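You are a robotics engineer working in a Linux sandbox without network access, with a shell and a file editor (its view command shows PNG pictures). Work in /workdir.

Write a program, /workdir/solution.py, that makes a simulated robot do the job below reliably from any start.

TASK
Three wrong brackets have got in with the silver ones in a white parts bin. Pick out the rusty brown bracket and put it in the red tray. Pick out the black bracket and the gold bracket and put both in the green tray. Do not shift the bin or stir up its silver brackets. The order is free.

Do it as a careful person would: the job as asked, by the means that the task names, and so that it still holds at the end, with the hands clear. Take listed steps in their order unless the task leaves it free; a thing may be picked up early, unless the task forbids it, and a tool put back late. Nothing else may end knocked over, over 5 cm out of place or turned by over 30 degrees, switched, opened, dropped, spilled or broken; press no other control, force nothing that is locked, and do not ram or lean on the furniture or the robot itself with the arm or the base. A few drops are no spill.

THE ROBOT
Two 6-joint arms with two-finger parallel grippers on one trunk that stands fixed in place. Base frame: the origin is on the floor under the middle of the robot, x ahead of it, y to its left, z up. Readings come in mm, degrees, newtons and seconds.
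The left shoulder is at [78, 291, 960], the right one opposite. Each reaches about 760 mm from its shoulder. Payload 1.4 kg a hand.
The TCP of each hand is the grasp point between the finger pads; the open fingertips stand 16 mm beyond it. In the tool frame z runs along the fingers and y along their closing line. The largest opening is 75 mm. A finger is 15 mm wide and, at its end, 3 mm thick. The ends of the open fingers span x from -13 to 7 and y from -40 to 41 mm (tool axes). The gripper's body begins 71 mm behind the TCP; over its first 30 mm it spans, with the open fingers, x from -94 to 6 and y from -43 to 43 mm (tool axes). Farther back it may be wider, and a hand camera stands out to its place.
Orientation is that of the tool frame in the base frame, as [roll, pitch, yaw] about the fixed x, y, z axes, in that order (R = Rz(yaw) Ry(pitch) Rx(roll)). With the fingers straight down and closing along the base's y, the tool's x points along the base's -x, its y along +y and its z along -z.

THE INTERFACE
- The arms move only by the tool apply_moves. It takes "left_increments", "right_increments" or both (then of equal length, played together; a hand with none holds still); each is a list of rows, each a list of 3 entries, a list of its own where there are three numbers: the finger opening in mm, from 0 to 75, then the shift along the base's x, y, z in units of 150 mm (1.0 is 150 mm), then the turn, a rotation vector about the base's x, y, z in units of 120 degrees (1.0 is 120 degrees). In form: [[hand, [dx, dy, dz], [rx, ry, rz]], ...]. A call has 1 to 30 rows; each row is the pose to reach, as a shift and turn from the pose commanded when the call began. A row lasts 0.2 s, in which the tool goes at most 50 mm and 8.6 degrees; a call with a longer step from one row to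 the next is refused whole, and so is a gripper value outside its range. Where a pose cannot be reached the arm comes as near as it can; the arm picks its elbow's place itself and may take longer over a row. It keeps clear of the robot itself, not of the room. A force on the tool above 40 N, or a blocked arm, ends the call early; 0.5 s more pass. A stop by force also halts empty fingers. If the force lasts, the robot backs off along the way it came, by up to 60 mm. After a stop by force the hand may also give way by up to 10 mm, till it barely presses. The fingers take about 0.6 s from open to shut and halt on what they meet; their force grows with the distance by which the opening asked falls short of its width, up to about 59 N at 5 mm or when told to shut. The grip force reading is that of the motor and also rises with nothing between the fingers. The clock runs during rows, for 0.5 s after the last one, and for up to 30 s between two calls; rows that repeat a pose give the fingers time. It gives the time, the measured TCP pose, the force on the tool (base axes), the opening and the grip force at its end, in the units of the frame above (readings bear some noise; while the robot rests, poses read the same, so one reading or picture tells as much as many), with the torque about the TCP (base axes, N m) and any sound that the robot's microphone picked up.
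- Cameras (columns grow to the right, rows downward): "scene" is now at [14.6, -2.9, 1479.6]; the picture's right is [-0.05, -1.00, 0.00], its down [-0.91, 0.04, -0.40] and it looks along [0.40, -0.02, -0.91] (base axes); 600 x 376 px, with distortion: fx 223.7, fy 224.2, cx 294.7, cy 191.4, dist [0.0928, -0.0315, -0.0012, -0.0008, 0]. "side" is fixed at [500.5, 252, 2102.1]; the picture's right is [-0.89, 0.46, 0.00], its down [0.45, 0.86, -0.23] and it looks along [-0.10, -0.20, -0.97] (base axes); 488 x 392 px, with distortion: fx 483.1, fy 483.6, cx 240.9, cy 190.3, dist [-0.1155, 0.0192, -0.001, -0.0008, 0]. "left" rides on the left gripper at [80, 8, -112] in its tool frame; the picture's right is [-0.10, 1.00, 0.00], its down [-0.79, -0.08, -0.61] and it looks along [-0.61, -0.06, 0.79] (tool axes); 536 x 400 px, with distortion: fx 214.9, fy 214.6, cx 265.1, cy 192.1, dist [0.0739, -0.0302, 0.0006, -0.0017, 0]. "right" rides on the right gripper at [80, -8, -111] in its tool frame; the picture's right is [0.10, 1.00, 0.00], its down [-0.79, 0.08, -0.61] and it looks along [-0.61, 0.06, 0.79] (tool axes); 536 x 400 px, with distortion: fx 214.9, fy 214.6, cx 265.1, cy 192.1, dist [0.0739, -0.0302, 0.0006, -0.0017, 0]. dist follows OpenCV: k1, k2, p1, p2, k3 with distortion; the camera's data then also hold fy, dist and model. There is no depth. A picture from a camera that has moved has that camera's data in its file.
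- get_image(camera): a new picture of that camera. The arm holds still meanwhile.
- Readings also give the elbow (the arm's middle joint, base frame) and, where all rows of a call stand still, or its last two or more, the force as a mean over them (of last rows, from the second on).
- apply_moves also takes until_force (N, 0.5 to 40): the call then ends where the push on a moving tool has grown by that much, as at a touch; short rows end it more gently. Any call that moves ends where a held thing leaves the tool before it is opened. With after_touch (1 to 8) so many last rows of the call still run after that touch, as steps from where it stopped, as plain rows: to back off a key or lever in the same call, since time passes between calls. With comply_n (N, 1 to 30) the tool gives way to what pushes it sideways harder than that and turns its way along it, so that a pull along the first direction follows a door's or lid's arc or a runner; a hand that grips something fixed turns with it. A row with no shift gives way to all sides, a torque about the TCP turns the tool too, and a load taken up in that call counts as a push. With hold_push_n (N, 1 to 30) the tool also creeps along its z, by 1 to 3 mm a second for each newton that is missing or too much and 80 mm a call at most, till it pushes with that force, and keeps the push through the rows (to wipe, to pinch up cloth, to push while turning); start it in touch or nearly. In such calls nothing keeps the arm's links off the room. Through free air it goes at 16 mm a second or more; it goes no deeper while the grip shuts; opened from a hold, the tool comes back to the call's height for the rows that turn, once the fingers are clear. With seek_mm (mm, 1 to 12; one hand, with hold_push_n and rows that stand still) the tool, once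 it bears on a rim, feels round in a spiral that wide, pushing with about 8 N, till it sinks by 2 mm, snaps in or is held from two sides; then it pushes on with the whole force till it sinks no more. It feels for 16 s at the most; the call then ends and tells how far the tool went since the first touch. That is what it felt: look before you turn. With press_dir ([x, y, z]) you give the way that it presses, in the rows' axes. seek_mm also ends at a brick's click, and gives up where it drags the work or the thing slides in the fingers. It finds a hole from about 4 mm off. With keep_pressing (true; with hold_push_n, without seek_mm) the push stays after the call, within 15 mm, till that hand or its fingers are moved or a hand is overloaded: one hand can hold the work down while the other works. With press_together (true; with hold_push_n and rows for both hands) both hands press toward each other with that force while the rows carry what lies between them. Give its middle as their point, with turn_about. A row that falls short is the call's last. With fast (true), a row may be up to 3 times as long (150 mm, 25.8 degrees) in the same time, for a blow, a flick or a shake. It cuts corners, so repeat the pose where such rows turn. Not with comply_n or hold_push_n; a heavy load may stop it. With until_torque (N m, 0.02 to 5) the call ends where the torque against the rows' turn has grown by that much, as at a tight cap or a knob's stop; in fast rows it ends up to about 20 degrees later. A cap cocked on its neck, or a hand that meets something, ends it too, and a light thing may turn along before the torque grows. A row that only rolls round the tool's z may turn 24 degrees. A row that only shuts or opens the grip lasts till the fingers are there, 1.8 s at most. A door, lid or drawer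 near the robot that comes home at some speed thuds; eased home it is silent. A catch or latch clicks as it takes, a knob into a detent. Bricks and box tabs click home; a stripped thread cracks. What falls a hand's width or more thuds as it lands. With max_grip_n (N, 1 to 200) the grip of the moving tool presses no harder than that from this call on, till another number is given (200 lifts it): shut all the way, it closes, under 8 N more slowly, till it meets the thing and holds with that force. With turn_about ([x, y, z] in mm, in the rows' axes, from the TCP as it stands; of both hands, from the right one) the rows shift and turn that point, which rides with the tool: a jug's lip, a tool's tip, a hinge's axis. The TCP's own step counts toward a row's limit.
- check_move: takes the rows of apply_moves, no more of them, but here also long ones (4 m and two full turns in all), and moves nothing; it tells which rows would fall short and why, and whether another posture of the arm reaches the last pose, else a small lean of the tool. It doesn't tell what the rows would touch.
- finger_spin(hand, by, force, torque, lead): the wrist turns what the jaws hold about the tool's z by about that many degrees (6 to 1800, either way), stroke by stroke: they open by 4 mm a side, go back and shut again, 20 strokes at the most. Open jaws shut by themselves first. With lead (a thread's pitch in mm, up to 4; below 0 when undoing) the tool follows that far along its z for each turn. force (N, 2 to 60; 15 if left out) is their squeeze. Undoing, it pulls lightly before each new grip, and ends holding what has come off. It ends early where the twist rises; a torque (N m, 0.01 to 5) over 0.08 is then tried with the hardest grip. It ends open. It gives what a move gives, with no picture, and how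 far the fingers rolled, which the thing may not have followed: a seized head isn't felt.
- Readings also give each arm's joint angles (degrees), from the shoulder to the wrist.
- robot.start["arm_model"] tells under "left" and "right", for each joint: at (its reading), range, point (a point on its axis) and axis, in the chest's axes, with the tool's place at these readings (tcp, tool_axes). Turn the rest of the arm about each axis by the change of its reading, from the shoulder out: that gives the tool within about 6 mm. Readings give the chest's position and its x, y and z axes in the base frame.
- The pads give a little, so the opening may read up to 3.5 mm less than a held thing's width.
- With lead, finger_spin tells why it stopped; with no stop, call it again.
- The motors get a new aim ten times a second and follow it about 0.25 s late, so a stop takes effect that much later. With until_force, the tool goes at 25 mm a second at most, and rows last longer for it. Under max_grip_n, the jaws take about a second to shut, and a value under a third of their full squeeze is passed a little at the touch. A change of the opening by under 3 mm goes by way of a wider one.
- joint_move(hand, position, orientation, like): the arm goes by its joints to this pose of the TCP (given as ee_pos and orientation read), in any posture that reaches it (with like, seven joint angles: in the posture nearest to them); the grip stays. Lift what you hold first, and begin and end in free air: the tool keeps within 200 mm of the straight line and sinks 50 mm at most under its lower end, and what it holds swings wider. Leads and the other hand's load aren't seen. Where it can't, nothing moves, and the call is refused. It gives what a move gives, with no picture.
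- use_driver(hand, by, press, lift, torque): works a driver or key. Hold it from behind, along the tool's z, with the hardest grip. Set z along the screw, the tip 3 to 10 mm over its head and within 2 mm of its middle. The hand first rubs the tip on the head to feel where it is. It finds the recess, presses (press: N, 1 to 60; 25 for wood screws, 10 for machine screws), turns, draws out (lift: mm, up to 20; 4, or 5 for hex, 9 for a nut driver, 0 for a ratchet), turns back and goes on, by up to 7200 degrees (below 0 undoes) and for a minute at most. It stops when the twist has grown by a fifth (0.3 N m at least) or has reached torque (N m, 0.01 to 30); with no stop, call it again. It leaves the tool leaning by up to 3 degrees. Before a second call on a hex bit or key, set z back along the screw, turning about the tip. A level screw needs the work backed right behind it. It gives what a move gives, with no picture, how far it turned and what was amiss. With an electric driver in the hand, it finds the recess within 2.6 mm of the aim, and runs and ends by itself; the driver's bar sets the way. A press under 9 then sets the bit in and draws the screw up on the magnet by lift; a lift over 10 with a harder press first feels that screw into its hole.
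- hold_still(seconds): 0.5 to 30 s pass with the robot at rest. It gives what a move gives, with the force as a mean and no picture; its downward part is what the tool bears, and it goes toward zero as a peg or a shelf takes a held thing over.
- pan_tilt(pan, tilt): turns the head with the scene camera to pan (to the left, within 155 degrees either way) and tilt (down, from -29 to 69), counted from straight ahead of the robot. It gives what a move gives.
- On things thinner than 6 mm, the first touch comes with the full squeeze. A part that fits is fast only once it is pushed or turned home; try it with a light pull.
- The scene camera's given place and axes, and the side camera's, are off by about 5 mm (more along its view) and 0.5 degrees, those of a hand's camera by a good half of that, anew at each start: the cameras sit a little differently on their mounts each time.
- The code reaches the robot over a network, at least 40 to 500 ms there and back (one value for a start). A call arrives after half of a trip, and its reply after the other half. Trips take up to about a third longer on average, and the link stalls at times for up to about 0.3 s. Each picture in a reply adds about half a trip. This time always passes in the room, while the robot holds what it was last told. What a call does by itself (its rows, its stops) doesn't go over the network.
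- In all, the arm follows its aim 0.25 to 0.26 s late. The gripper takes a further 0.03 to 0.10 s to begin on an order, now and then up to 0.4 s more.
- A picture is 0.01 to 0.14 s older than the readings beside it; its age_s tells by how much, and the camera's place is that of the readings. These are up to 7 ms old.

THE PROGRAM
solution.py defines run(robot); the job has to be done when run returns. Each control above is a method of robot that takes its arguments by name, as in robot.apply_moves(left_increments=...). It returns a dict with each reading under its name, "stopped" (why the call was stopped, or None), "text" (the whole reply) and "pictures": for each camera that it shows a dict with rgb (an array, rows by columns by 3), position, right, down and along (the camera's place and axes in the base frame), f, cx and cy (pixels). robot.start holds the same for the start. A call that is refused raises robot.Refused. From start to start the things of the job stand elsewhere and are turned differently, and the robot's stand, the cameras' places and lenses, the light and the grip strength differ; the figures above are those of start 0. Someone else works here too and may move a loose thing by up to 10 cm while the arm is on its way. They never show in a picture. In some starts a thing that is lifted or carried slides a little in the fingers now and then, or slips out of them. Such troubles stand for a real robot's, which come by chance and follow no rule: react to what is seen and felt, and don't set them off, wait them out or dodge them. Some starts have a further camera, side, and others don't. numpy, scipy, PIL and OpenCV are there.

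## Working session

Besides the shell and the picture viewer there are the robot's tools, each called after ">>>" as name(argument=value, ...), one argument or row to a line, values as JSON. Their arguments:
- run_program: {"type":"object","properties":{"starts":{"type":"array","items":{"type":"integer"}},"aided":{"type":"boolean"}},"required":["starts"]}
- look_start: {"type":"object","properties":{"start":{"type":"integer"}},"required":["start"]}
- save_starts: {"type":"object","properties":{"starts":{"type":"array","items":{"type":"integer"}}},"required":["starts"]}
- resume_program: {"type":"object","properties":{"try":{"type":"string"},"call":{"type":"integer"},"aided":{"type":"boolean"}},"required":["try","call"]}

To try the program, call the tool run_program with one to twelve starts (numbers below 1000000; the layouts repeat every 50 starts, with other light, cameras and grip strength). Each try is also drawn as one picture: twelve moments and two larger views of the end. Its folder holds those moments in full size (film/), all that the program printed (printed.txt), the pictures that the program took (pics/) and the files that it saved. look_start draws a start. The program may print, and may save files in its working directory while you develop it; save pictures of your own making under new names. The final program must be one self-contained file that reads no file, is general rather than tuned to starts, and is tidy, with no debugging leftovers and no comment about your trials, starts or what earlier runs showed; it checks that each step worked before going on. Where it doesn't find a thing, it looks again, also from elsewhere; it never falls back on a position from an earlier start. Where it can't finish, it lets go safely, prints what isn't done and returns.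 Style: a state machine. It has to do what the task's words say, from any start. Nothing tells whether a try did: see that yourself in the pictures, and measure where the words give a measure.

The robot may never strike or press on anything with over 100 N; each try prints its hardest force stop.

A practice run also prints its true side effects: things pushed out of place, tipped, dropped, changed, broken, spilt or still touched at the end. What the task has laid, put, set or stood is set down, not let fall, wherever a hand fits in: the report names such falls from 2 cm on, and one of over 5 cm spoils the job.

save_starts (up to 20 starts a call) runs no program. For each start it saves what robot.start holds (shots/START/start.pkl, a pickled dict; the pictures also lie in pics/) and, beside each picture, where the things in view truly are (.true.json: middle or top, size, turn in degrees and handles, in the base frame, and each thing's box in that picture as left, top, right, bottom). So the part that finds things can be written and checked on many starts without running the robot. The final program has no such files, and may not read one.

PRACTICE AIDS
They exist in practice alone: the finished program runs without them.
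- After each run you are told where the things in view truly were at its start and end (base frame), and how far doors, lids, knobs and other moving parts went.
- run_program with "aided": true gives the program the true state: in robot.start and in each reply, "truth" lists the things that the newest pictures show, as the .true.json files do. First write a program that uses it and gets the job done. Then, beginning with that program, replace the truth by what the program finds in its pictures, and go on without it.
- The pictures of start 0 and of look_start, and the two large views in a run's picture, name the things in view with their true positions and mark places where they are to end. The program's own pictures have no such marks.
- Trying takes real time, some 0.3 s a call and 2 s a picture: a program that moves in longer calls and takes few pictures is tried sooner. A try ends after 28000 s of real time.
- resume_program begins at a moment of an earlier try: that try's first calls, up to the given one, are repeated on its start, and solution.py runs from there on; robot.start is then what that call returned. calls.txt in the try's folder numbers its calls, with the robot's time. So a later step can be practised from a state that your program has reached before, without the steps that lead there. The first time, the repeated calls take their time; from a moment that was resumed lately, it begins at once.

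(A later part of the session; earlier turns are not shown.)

View /workdir/view/a.png

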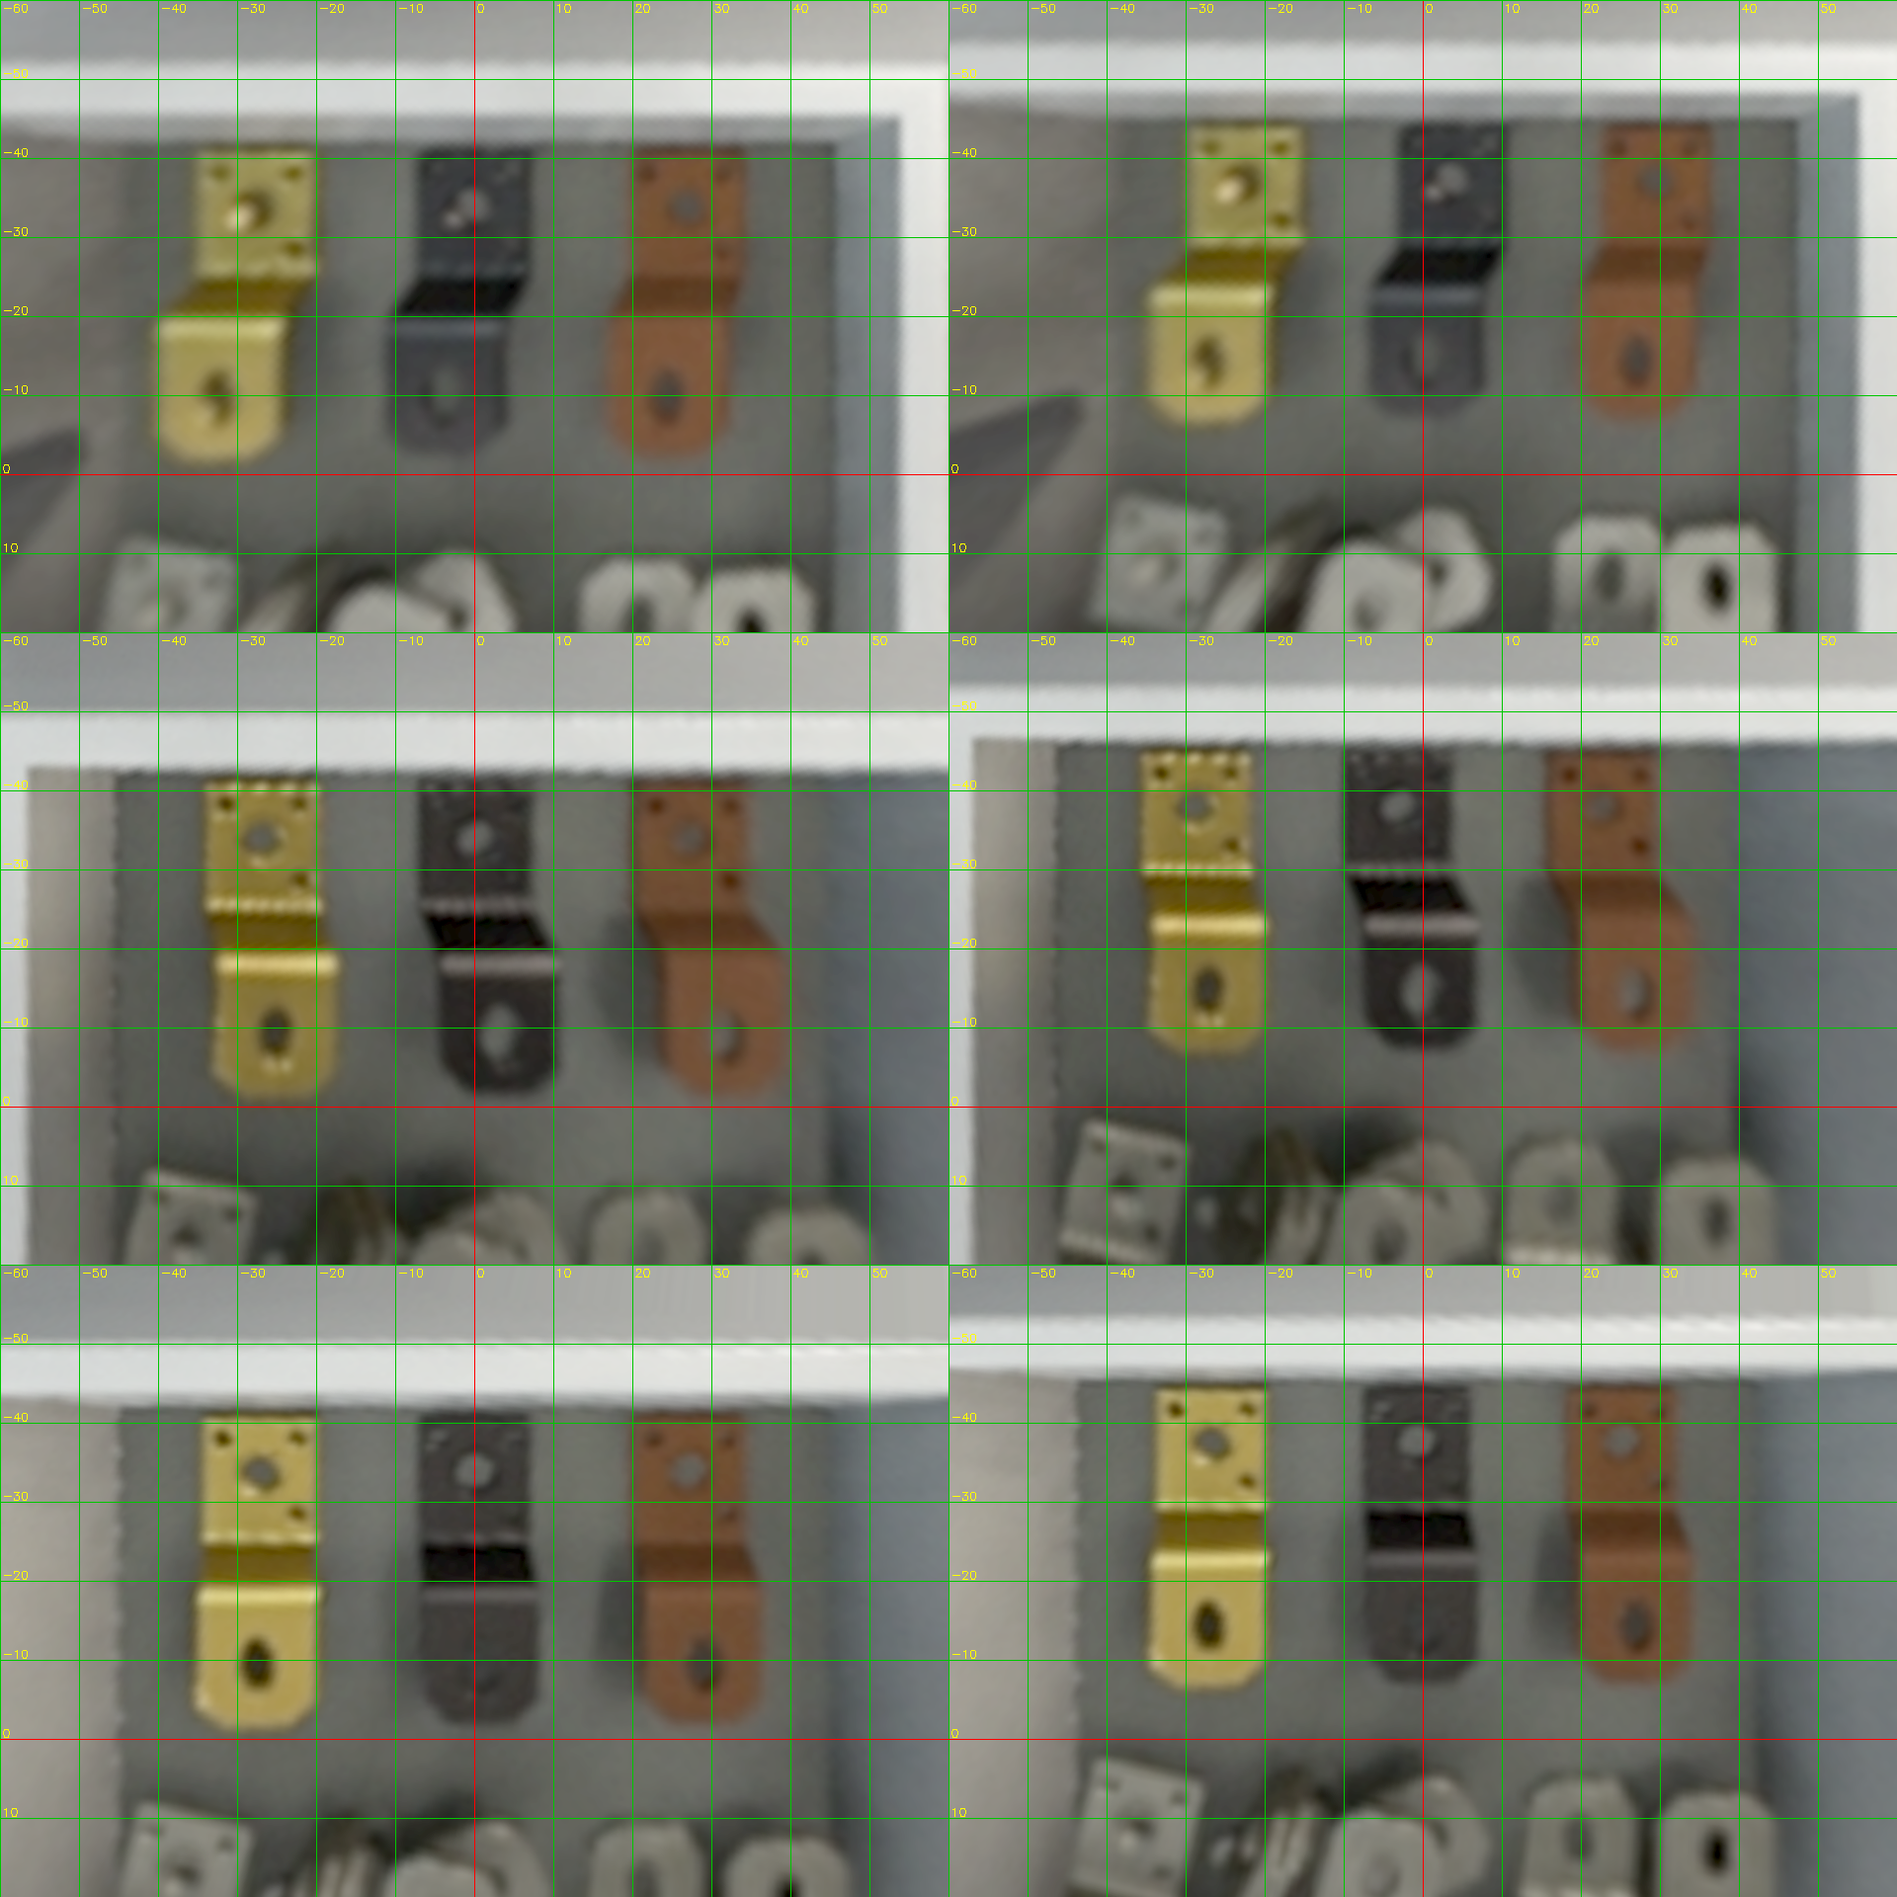

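View /workdir/view/b.png

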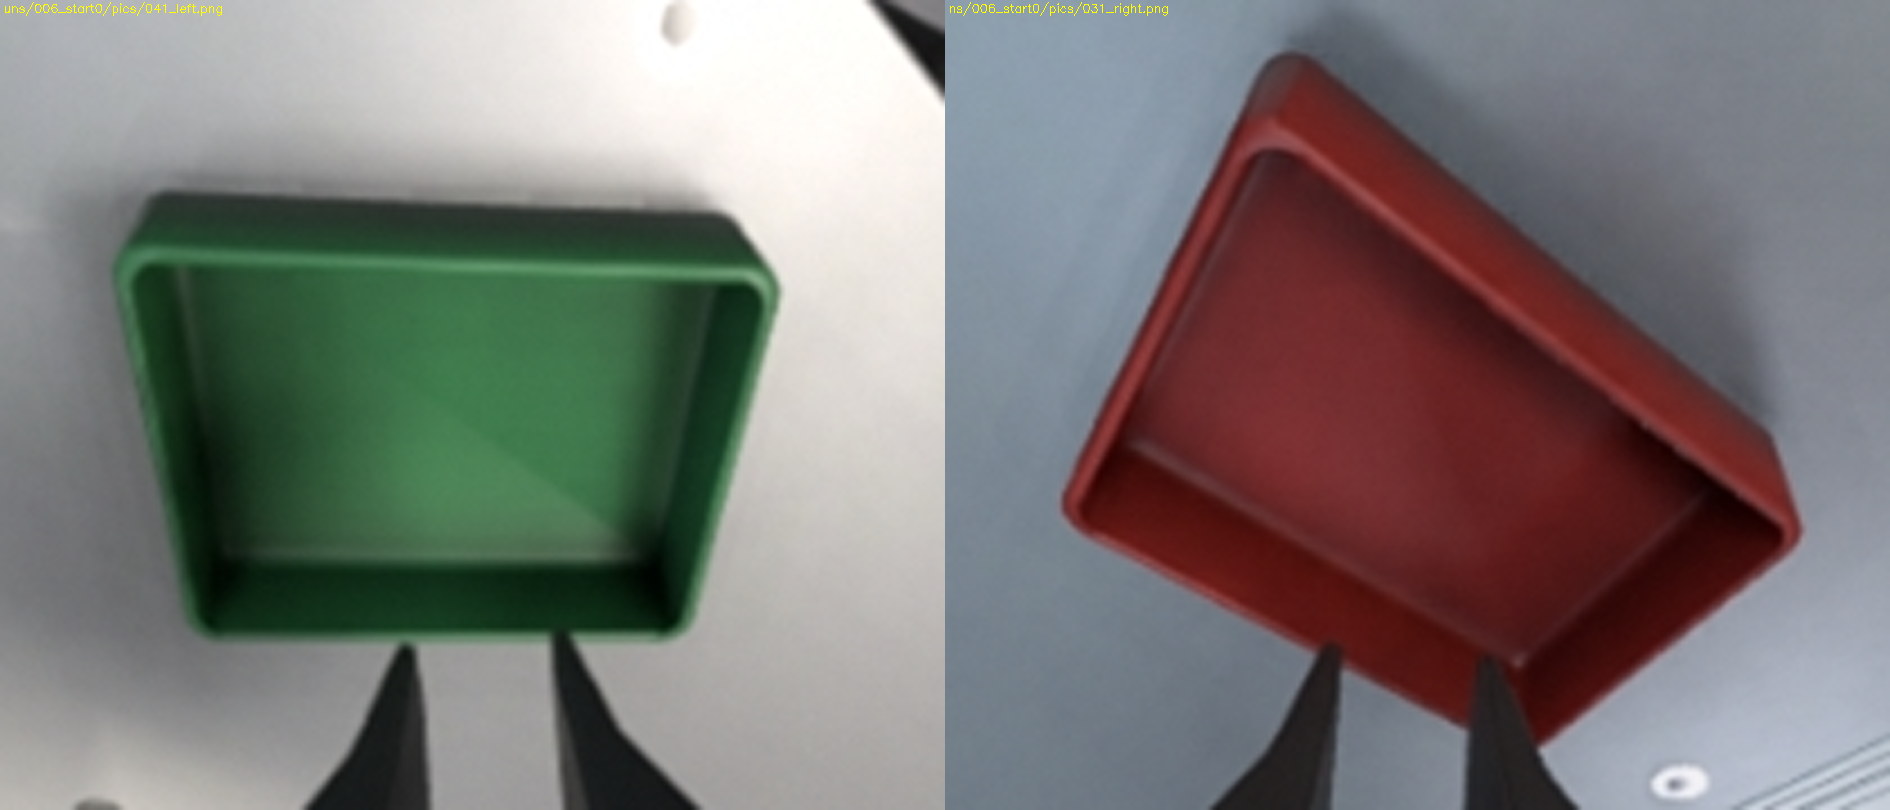

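```bash
cd /workdir; ls; ls dev runs; cat dev/kin.py dev/v0.py dev/probe_head.py
```

```text
dev
pics
runs
shots
solution.py
start0
view
dev:
an1.py
an2.py
an3.py
an4.py
an5.py
an6.py
binviews.pkl
fing.pkl
kin.py
mont.py
probe_head.py
t2.py
truths.py
v0.py

runs:
004_start0
005_start0
006_start0
import numpy as np, pickle
from scipy.spatial.transform import Rotation as Rot
from scipy.optimize import least_squares
DOWN=np.diag([-1.,1,-1])
class Kin:
    def __init__(s,start,h):
        m=start['arm_model'][h]; idx=[0,1,3,4,5,6]; s.idx=idx
        s.at=np.array(m['at'])[idx]; s.rng=np.array(m['range'])[idx]
        s.pt=np.array(m['point'])[idx]+[0,0,960]; s.ax=np.array(m['axis'])[idx]
        s.ax/=np.linalg.norm(s.ax,axis=1)[:,None]
        s.tcp=np.array(m['tcp'])+[0,0,960]; s.R0=Rot.from_matrix(np.array(m['tool_axes']).T).as_matrix()
    def fk(s,q):
        R=np.eye(3); t=np.zeros(3); P=[];A=[]
        for i in range(6):
            P.append(R@s.pt[i]+t); A.append(R@s.ax[i])
            Ri=Rot.from_rotvec(s.ax[i]*np.radians(q[i]-s.at[i])).as_matrix()
            t=t+R@(s.pt[i]-Ri@s.pt[i]); R=R@Ri
        p=R@s.tcp+t
        J=np.array([np.r_[np.cross(a,p-o),a] for a,o in zip(A,P)]).T
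        return p,R@s.R0,J
    def ik(s,p,R,q0=None,margin=0):
        q=np.array(s.at if q0 is None else q0,float)
        for it in range(60):
            pp,RR,J=s.fk(q)
            e=np.r_[p-pp,200*Rot.from_matrix(R@RR.T).as_rotvec()]
            if np.linalg.norm(e)<0.02: break
            J=J.copy(); J[3:]*=200
            dq=np.degrees(np.linalg.solve(J.T@J+25*np.eye(6),J.T@e))
            dq*=min(1,15/np.abs(dq).max())
            q=q+dq; q[2]=max(q[2],-10)
        return q,np.linalg.norm(e)
if __name__=='__main__':
    st=pickle.load(open('/workdir/shots/0/start.pkl','rb'))
    L=pickle.load(open('/workdir/runs/004_start0/log.pkl','rb'))
    K=Kin(st,'left')
    for t,r in L:
        if 'left_ee_pos' in r:
            q=np.array(r['left_joint angles'])[K.idx]; p,R,J=K.fk(q)
            print(q,np.round(p-r['left_ee_pos'],1),np.round((Rot.from_matrix(R)*Rot.from_euler('xyz',r['left_orientation'],degrees=True).inv()).as_rotvec(degrees=True),2), r['chest position'])
    np.set_printoptions(precision=1,suppress=True,linewidth=200)
    for xy in ((376,20),(426,20),(476,20),(526,47),(526,20),(526,-7),(476,-57),(642,174)):
      for z in (838,890):
        print(xy,z)
        for tilt in (0,10,15,20,25,30,35,40,45):
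            R=Rot.from_euler('y',-tilt,degrees=True).as_matrix()@DOWN
            q,e=K.ik(np.array([*xy,z]),R)
            print('   ',tilt,q,round(e,1))
import numpy as np, cv2, pickle
from scipy.spatial.transform import Rotation as Rot
from scipy.optimize import least_squares
def pose(R=np.eye(3),p=(0,0,0)):
    T=np.eye(4); T[:3,:3]=R; T[:3,3]=p; return T
def inv(T): return pose(T[:3,:3].T,-T[:3,:3].T@T[:3,3])
def ap(T,P): return np.asarray(P)@T[:3,:3].T+T[:3,3]
def tw(v): return pose(Rot.from_rotvec(v[3:6],degrees=True).as_matrix(),v[:3])
def untw(T): return np.r_[T[:3,3],Rot.from_matrix(T[:3,:3]).as_rotvec(degrees=True)]
def rd(r,h): return pose(Rot.from_euler('xyz',r[h+'_orientation'],degrees=True).as_matrix(),r[h+'_ee_pos'])
class View:
    def __init__(s,p):
        s.rgb=np.asarray(p['rgb']); s.f=np.array([p['f'],p.get('fy',p['f'])]); s.c=np.array([p['cx'],p['cy']]); s.d=np.array(p['dist'],float)
        s.T=pose(Rot.from_matrix(np.array([p['right'],p['down'],p['along']]).T).as_matrix(),p['position'])
        s.g=s.rgb.astype(np.float32).mean(2)
    def px(s,P):
        x=P[...,0]/P[...,2]; y=P[...,1]/P[...,2]; r=x*x+y*y; k1,k2,p1,p2,k3=s.d
        m=1+r*(k1+r*(k2+r*k3))
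        return np.stack([x*m+2*p1*x*y+p2*(r+2*x*x),y*m+p1*(r+2*y*y)+2*p2*x*y],-1)*s.f+s.c
    def ray(s,uv):
        K=np.array([[s.f[0],0,s.c[0]],[0,s.f[1],s.c[1]],[0,0,1]])
        xy=cv2.undistortPointsIter(np.array(uv,float).reshape(-1,1,2),K,s.d,None,None,(3,30,1e-8)).reshape(-1,2)
        return np.c_[xy,np.ones(len(xy))]
def samp(img,uv): return cv2.remap(img,uv[...,0].astype(np.float32),uv[...,1].astype(np.float32),cv2.INTER_CUBIC,borderMode=cv2.BORDER_REPLICATE)
def find_edges(g,uv,n,pol,reach,sig=None):
    t=np.arange(-reach-1,reach+1.01,0.5); tg=np.c_[-n[:,1],n[:,0]]
    pr=sum(samp(g,uv[:,None]+t[None,:,None]*n[:,None]+k*tg[:,None]) for k in (-1,0,1))/3
    d=pr[:,2:]-pr[:,:-2]; t=t[1:-1]
    d=np.where(pol[:,None]==0,np.abs(d),d*pol[:,None])
    pk=(d[:,1:-1]>=d[:,:-2])&(d[:,1:-1]>d[:,2:])
    sc=np.where(pk,d[:,1:-1],0)*np.exp(-0.5*(t[1:-1]/(sig or reach))**2)
    k=sc.argmax(1)+1; i=np.arange(len(k)); a,b,c=d[i,k-1],d[i,k],d[i,k+1]
    off=t[k]+0.25*(a-c)/np.minimum(a-2*b+c,-1e-6)
    return off,np.where(sc.max(1)>0,b,0)
import numpy as np, pickle, time
from scipy.spatial.transform import Rotation as Rot
LOG=[]
def rot(r,h): return Rot.from_euler('xyz',r[h+'_orientation'],degrees=True)
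DOWN=Rot.from_matrix(np.diag([-1.,1,-1]))
def ori(tilt,yaw=0,roll=0): return Rot.from_euler('z',yaw,degrees=True)*Rot.from_euler('y',-tilt,degrees=True)*Rot.from_euler('x',roll,degrees=True)*DOWN
class P:
    def __init__(s,robot):
        s.robot=robot; s.r=robot.start
        s.cmd={h:(np.array(s.r[h+'_ee_pos']),rot(s.r,h)) for h in ('left','right')}
        LOG.append(dict(tag='start',r=s.r,cmd=dict(s.cmd)))
    def go(s,h,p,R,g,step=30,hold=1,tag='go',**kw):
        p0,R0=s.cmd[h]; d=np.array(p,float)-p0; w=(R*R0.inv()).as_rotvec(degrees=True)
        n=int(max(1,np.ceil(np.linalg.norm(d)/step),np.ceil(np.linalg.norm(w)/6)))
        rows=[[g,(d*k/n/150).tolist(),(w*k/n/120).tolist()] for k in range(1,n+1)]
        rows+= [rows[-1]]*hold
        r=s.robot.apply_moves(**{h+'_increments':rows},**kw); s.r=r
        s.cmd[h]=(np.array(p,float),R)
        LOG.append(dict(tag=tag,h=h,r=r,cmd=dict(s.cmd)))
        print(tag,h,r['clock'],r['stopped'],np.round(p,1),np.round(np.array(r[h+'_ee_pos'])-p,1),np.round((rot(r,h)*R.inv()).as_rotvec(degrees=True),1),r[h+'_contact_force'],r[h+'_grip_width'],[k for k in r if 'reach' in k])
        return r
    def pic(s,c,tag='pic'):
        r=s.robot.get_image(camera=c); LOG.append(dict(tag=tag,c=c,r=s.r,pic=r['pictures'][c],truth=r.get('truth'),cmd=dict(s.cmd))); return r
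    def save(s): pickle.dump(LOG,open('log.pkl','wb'))
```

```bash
cd /workdir; cat dev/an3.py dev/an5.py dev/truths.py dev/mont.py; cat solution.py
```

```text
import sys; sys.path.insert(0,'/workdir/dev')
from v0 import *
from mont import mont
np.set_printoptions(precision=2,suppress=True,linewidth=200,floatmode='fixed')
L=pickle.load(open('runs/005_start0/log.pkl','rb'))
E=[e for e in L if 'pic' in e]
B=pose(p=[450,20,846])
def rect(a,b,z): return np.array([[-a,-b,z],[a,-b,z],[a,b,z],[-a,b,z],[-a,-b,z]])
def model(d,n=24):
    # returns pts, tangent, pol(+1: brighter on the left of the direction seen from above), id
    a,b,ai,bi,ab,bb,hb,af,bf,hf=d
    P=[];D=[];S=[];I=[]
    for k,(r,pol) in enumerate(((rect(a,b,0),0),(rect(ai,bi,0),-1),(rect(ab,bb,-hb),0),(rect(af,bf,-hf),-1))):
        for i in range(4):
            t=np.linspace(.06,.94,n)[:,None]; P.append(r[i]+t*(r[i+1]-r[i])); D.append(np.tile((r[i+1]-r[i])/np.linalg.norm(r[i+1]-r[i]),(n,1))); S+= [pol]*n; I+=[k*4+i]*n
    r0,r1=rect(a,b,0),rect(ab,bb,-hb)
    for i in range(4):
        t=np.linspace(.1,.9,n//2)[:,None]; P.append(r0[i]+t*(r1[i]-r0[i])); D.append(np.tile([0,0,-1.],(n//2,1))); S+=[0]*(n//2); I+=[16+i]*(n//2)
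    r0,r1=rect(ai,bi,0),rect(af,bf,-hf)
    return np.concatenate(P),np.concatenate(D),np.array(S),np.array(I)
def visible(P,I,c,d):
    a,b,ai,bi=d[:4]
    face=np.array([c[1]<-b-12,c[0]>a+12,c[1]>b+12,c[0]<-a-12])
    vis=I<8
    for i in range(4):
        vis|=(I==8+i)&face[i]; vis|=(I==16+i)&(face[i]|face[i-1])
    t=(-P[:,2]/(c[2]-P[:,2]))[:,None]; X=P+t*(c-P)
    vis|=(I>=12)&(I<16)&(np.abs(X[:,0])<ai-3)&(np.abs(X[:,1])<bi-3)&(P[:,0]<0)
    return vis
def proj(v,T,P,D):
    uv=v.px(ap(T,P)); t=v.px(ap(T,P+D*.5))-uv; t/=np.linalg.norm(t,axis=1)[:,None]
    return uv,np.c_[t[:,1],-t[:,0]]
def ok(v,uv):
    i=np.clip(uv.round().astype(int),0,[535,399])
    return (uv>4).all(1)&(uv<[531,395]).all(1)&~v.mask[i[:,1],i[:,0]]
def fit(v,T,d,reaches=(6,4,2,2)):
    P,D,S,I=model(d)
    for reach in reaches:
        uv,n=proj(v,T,P,D); m=visible(P,I,inv(T)[:3,3],d)&ok(v,uv)
        off,st=find_edges(v.g,uv[m],n[m],S[m],reach)
        good=st>4; idx=np.where(m)[0][good]; tgt=uv[idx]+off[good,None]*n[idx]; w=np.minimum(st[good]/20,1)
        f=lambda x: w*((v.px(ap(T@tw(x),P[idx]))-tgt)*n[idx]).sum(1)
        s=least_squares(f,np.zeros(6),loss='cauchy',f_scale=reach/6); T=T@tw(s.x)
    return T,(idx,tgt,n[idx],w),s.fun/w
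d=np.array([60,63.5,53.5,57,60,63.5,66,53.5,57,26])
E=E[:-6]; Ts=[]
for e in E:
    v=View(e['pic']); e['v']=v
    dark=(cv2.GaussianBlur(v.g,(0,0),1)<50).astype(np.uint8); dark[:150]=0
    nlab,lab=cv2.connectedComponents(cv2.morphologyEx(dark,cv2.MORPH_OPEN,np.ones((3,3))))
    g=e['r']['left_grip_width']; s=(75-g)*0.72
    mk=np.zeros((400,536),np.uint8)
    cv2.fillPoly(mk,[np.array([[208+s,163],[221+s,163],[221+s,300],[110+s,270]],np.int32),np.array([[318-s,153],[332-s,153],[440-s,240],[330-s,300]],np.int32)],1); mk[250:]=1
    v.mask=mk>0
    T=inv(v.T)@pose(p=[2,-13,0])@B
    P,D,S,I=model(d,8); m=(I>=4)&(I<8)
    gb=cv2.GaussianBlur(np.log(v.g+10),(0,0),2); best=(-1e9,)
    for dx in range(-15,16,3):
      for dy in range(-15,16,3):
        for dz in (-8,0,8):
            Tt=T@pose(p=[dx,dy,dz]); uv,n=proj(v,Tt,P[m],D[m])
            sc=(ok(v,uv)*np.clip(-(samp(gb,(uv+n)[None])-samp(gb,(uv-n)[None]))[0],-.1,.2)).sum()
            if sc>best[0]: best=(sc,Tt)
    Ts.append(fit(v,best[1],d)[0])
for it in range(4):
    obs=[]
    for k,e in enumerate(E):
        Ts[k],o,res=fit(e['v'],Ts[k],d,(3,2)); obs.append(o)
    use=list(range(0,len(E)-7,4))+list(range(len(E)-7,len(E)))
    def f(x):
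        dd=np.r_[60,x[:9]]; P=model(dd)[0]
        return np.concatenate([obs[k][3]*((E[k]['v'].px(ap(Ts[k]@tw(x[9+6*j:15+6*j]),P[obs[k][0]]))-obs[k][1])*obs[k][2]).sum(1) for j,k in enumerate(use)]+[0.05*(x[:9]-d[1:])])
    s=least_squares(f,np.r_[d[1:],np.zeros(6*len(use))],loss='cauchy',f_scale=.3,max_nfev=15); d=np.r_[60,s.x[:9]]; print(d)
ims=[]
for k,e in enumerate(E):
    v=e['v']; T,o,res=fit(v,Ts[k],d,(2,2))
    H=rd(e['r'],'left'); Ht=B@inv(T)@inv(v.T)@H
    print(e['cmd']['left'][0],e['r']['left_joint angles'],'err',Ht[:3,3]-H[:3,3],Rot.from_matrix(Ht[:3,:3]@H[:3,:3].T).as_rotvec(degrees=True),len(res),np.median(np.abs(res)).round(2))
    if k in (0,len(E)-7,len(E)-6,len(E)-4,len(E)-3,len(E)-2):
        im=cv2.resize(v.rgb[...,::-1],None,fx=3,fy=3,interpolation=cv2.INTER_CUBIC)
        P=model(d)[0]
        for u in v.px(ap(T,P[o[0]])): cv2.circle(im,tuple(((u+.5)*3-.5).round().astype(int)),2,(0,0,255),-1)
        for u in o[1]: cv2.circle(im,tuple(((u+.5)*3-.5).round().astype(int)),1,(0,255,0),-1)
        ims.append(im[0:720,380:1080])
mont(ims,3,'view/a.png',0.9)
pickle.dump([(e['pic'],T) for e,T in zip(E,Ts)],open('dev/binviews.pkl','wb'))
import sys; sys.path.insert(0,'/workdir/dev')
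from v0 import *
from mont import mont
from scipy.sparse import lil_matrix
np.set_printoptions(precision=2,suppress=True,linewidth=200,floatmode='fixed')
L=pickle.load(open('runs/006_start0/log.pkl','rb'))
E=[e for e in L if 'pic' in e]
L5=pickle.load(open('runs/005_start0/log.pkl','rb'))
E5=[e for e in L5 if 'pic' in e]
groups=[]
M={h:[] for h in ('left','right')}
S=[pickle.load(open(f'shots/{n}/start.pkl','rb')) for n in range(60)]
for s in S:
    for h in M: M[h].append(untw(inv(rd(s,h))@View(s['pictures'][h]).T))
M={h:tw(np.mean(v,0)) for h,v in M.items()}
for h in M: print(h,untw(M[h]))
groups.append(('right',[(View(e['pic']),e['r']['right_grip_width']) for e in E[-8:-4]+E[-18:-13]]))
groups.append(('left',[(View(e['pic']),e['r']['left_grip_width']) for e in E[-4:]+E5[-4:]+E[-13:-8]]))
for s in S[1:]:
    for h in M: groups.append((h,[(View(s['pictures'][h]),s[h+'_grip_width'])]))
ZK=np.array([16,12,8,4,0,-4,-8,-14,-20,-28,-36.])
ZB=np.array([16,10,0,-10,-20.])
th0=np.array([2,2.6,3.3,4.2,5.5,7,9.5,13,17,21.5,26.]); xb0=np.array([-3,-9,-19,-29,-39.]); gb0=np.array([0,0,0.3,1,2.])
zo=np.linspace(14.5,-35,34); zb=np.linspace(11,-19,16)
def model(par,w):
    th,xb,gb=par[:11],par[11:16],par[16:21]; tipz=par[21]
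    P=[];D=[];I=[]
    for s in (-1,1):
        fo=lambda z: np.c_[np.full(len(z),7.),s*(w/2+np.interp(-z,-ZK,th)),z]
        fb=lambda z: np.c_[np.interp(-z,-ZB,xb),s*(w/2+np.interp(-z,-ZB,gb)),z]
        P+=[fo(zo),fb(zb),np.array([[7,s*(w/2+th[0]/2),tipz]])]
        D+=[s*(fo(zo+.5)-fo(zo-.5)),-s*(fb(zb+.5)-fb(zb-.5)),np.array([[0,-1.,0]])]
        I+=[0]*len(zo)+[1 if w>24 else -1]*len(zb)+[2]
    return np.concatenate(P),np.concatenate(D),np.array(I)
def proj(v,T,P,D):
    uv=v.px(ap(T,P)); t=v.px(ap(T,P+D*.5))-uv; t/=np.linalg.norm(t,axis=1)[:,None]
    return uv,np.c_[t[:,1],-t[:,0]]
par=np.r_[th0,xb0,gb0,16]; par0=par.copy()
sig=np.array([3,3,3,.3,.3,.3])
def camT(h,x): return inv(pose(M[h][:3,:3]@Rot.from_rotvec(x[3:],degrees=True).as_matrix(),M[h][:3,3]+x[:3]))
def observe(h,views,x,reach):
    out=[]
    for v,w in views:
        P,D,I=model(par,w); uv,n=proj(v,camT(h,x),P,D)
        off,st=find_edges(v.g,uv,n,-np.ones(len(uv)),reach)
        idx=np.where((st>10)&(I>=0))[0]
        out.append((v,w,idx,uv[idx]+off[idx,None]*n[idx],n[idx],np.minimum(st[idx]/30,1)*np.where(I[idx]==2,2,1)))
    return out
def res(h,obs,x,par):
    T=camT(h,x)
    return np.concatenate([wt*((v.px(ap(T,model(par,w)[0][idx]))-t)*n).sum(1) for v,w,idx,t,n,wt in obs])
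X=np.zeros((len(groups),6))
def fitx(k,reaches):
    h,views=groups[k]
    for reach in reaches:
        o=observe(h,views,X[k],reach)
        X[k]=least_squares(lambda x:np.r_[res(h,o,x,par),.5*x/sig],X[k],loss='soft_l1',f_scale=reach/6).x
    return o
for it in range(5):
    O=[fitx(k,(14,8,4) if it==0 else (4,2.5)) for k in range(len(groups))]
    # Gauss-Newton with the mounts eliminated
    for sub in range(3):
        H=np.diag(1/np.r_[[3]*11,[4]*5,[1.5]*5,.01]**2)*.25; g=H@(par-par0)
        for k,(h,_) in enumerate(groups):
            r=res(h,O[k],X[k],par); w=1/(1+(r/.4)**2)
            Jp=np.array([(res(h,O[k],X[k],par+.01*e)-r)/.01 for e in np.eye(22)]).T
            Jx=np.array([(res(h,O[k],X[k]+.01*e,par)-r)/.01 for e in np.eye(6)]).T
            A=Jx.T@(w[:,None]*Jx)+np.diag(.25/sig**2); Bm=Jx.T@(w[:,None]*Jp); b=Jx.T@(w*r)+.25*X[k]/sig**2
            H+=Jp.T@(w[:,None]*Jp)-Bm.T@np.linalg.solve(A,Bm); g+=Jp.T@(w*r)-Bm.T@np.linalg.solve(A,b)
        par=par-np.linalg.solve(H,g); break
    print(par[:11],par[11:16],par[16:]); 
    for h in M:
        m=np.array([g[0]==h for g in groups]); print('  ',h,np.median(X[m],0),X[m].std(0))
    print('  ',X[:2], np.median([np.median(np.abs(res(groups[k][0],O[k],X[k],par))) for k in range(len(groups))]))
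pickle.dump((par,X,M),open('dev/fing.pkl','wb'))
ims=[]
for k,j in ((0,0),(0,2),(1,0),(1,2),(1,7),(4,0),(9,0),(21,0),(22,0)):
    h,views=groups[k]; v,w=views[j]
    im=cv2.resize((255*(v.rgb[...,::-1]/255.)**.7).astype(np.uint8),None,fx=4,fy=4,interpolation=cv2.INTER_CUBIC)
    P,D,I=model(par,w)
    for u in v.px(ap(camT(h,X[k]),P[I>=0])): cv2.circle(im,tuple(((u+.5)*4-.5).round().astype(int)),2,(0,0,255),-1)
    ims.append(im[140*4:280*4,140*4:410*4])
mont(ims,3,'view/a.png',.6)
import json,glob,sys,pickle,os
def truth(n):
    out=[]
    for f in glob.glob(f'/workdir/shots/{n}/pics/*.true.json'):
        for t in json.load(open(f))['things']:
            k=(t['name'],tuple(t['centre']))
            if k not in [(a['name'],tuple(a['centre'])) for a in out]: out.append(t)
    return out
if __name__=='__main__':
  for n in sorted(int(x) for x in os.listdir('/workdir/shots')):
    T=truth(n); s=pickle.load(open(f'/workdir/shots/{n}/start.pkl','rb'))
    print(n, list(s['pictures']), s['left_ee_pos'], s['right_ee_pos'], s['head pan, tilt'], s['chest position'])
    for t in sorted(T,key=lambda t:t['name']):
        if t['name']!='steel bracket': print('   ',t['name'],t['centre'],t['size'],t['yaw'],t['tilt'],t['foot_top_z'])
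import sys,cv2,numpy as np
def mont(files,cols,out,scale=1.0,crop=None):
    ims=[]
    for f in files:
        im=cv2.imread(f) if isinstance(f,str) else f
        if crop: im=im[crop[1]:crop[3],crop[0]:crop[2]]
        im=cv2.resize(im,None,fx=scale,fy=scale,interpolation=cv2.INTER_CUBIC)
        if isinstance(f,str): cv2.putText(im,f[-32:],(3,12),0,0.4,(0,255,255),1)
        ims.append(im)
    h=max(i.shape[0] for i in ims); w=max(i.shape[1] for i in ims)
    rows=(len(ims)+cols-1)//cols
    M=np.zeros((rows*h,cols*w,3),np.uint8)
    for k,i in enumerate(ims):
        r,c=divmod(k,cols); M[r*h:r*h+i.shape[0],c*w:c*w+i.shape[1]]=i
    cv2.imwrite(out,M)
if __name__=='__main__':
    mont(sys.argv[4:],int(sys.argv[2]),sys.argv[1],float(sys.argv[3]))
import numpy as np, pickle, time
from scipy.spatial.transform import Rotation as Rot
LOG=[]
def rot(r,h): return Rot.from_euler('xyz',r[h+'_orientation'],degrees=True)
DOWN=Rot.from_matrix(np.diag([-1.,1,-1]))
def ori(tilt,yaw=0,roll=0): return Rot.from_euler('z',yaw,degrees=True)*Rot.from_euler('y',-tilt,degrees=True)*Rot.from_euler('x',roll,degrees=True)*DOWN
class P:
    def __init__(s,robot):
        s.robot=robot; s.r=robot.start
        s.cmd={h:(np.array(s.r[h+'_ee_pos']),rot(s.r,h)) for h in ('left','right')}
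        LOG.append(dict(tag='start',r=s.r,cmd=dict(s.cmd)))
    def go(s,h,p,R,g,step=30,hold=1,tag='go',**kw):
        p0,R0=s.cmd[h]; d=np.array(p,float)-p0; w=(R*R0.inv()).as_rotvec(degrees=True)
        n=int(max(1,np.ceil(np.linalg.norm(d)/step),np.ceil(np.linalg.norm(w)/6)))
        rows=[[g,(d*k/n/150).tolist(),(w*k/n/120).tolist()] for k in range(1,n+1)]
        rows+= [rows[-1]]*hold
        r=s.robot.apply_moves(**{h+'_increments':rows},**kw); s.r=r
        s.cmd[h]=(np.array(p,float),R)
        LOG.append(dict(tag=tag,h=h,r=r,cmd=dict(s.cmd)))
        print(tag,h,r['clock'],r['stopped'],np.round(p,1),np.round(np.array(r[h+'_ee_pos'])-p,1),np.round((rot(r,h)*R.inv()).as_rotvec(degrees=True),1),r[h+'_contact_force'],r[h+'_grip_width'],[k for k in r if 'reach' in k])
        return r
    def pic(s,c,tag='pic'):
        r=s.robot.get_image(camera=c); LOG.append(dict(tag=tag,c=c,r=s.r,pic=r['pictures'][c],truth=r.get('truth'),cmd=dict(s.cmd))); return r
    def save(s): pickle.dump(LOG,open('log.pkl','wb'))
def run(robot):
    s=P(robot)
    s.go('right',[330,-250,980],ori(10,30),75)
    s.go('left',[340,250,930],ori(10,0),75)
    s.go('left',[380,180,880],ori(10,45),0,hold=3)
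    s.go('right',[390,-30,900],ori(25,75),75)
    s.pic('right'); s.pic('left')
    s.go('left',[400,120,900],ori(10,0),0,hold=3)
    s.pic('right'); s.pic('left')
    s.go('left',[400,70,900],ori(10,0),0,hold=3)
    s.go('right',[390,-10,935],ori(40,80),75)
    s.pic('right'); s.pic('left')
    s.go('left',[390,60,880],ori(10,-10),0,hold=3)
    s.pic('right'); s.pic('left'); s.pic('scene')
    s.go('right',[400,-200,940],ori(10,0),75)
    s.go('left',[340,250,930],ori(10,0),75)
    for p,R in (([428,-223,880],ori(10)),([428,-223,850],ori(20)),([428,-223,860],ori(10,40)),([428,-223,860],ori(15,-50)),([450,-223,870],ori(0,0))):
        s.go('right',p,R,20); s.pic('right')
    for p,R in (([391,257,880],ori(0)),([391,257,850],ori(20)),([391,257,860],ori(10,40)),([391,257,860],ori(15,-50)),([420,257,860],ori(0,0))):
        s.go('left',p,R,20); s.pic('left')
    for g in (75,50,25,0):
        s.go('right',[370,-110,880],ori(0),g,hold=3); s.pic('right')
    for g in (75,50,25,0):
        s.go('left',[370,160,880],ori(0),g,hold=3); s.pic('left')
    s.save()
```

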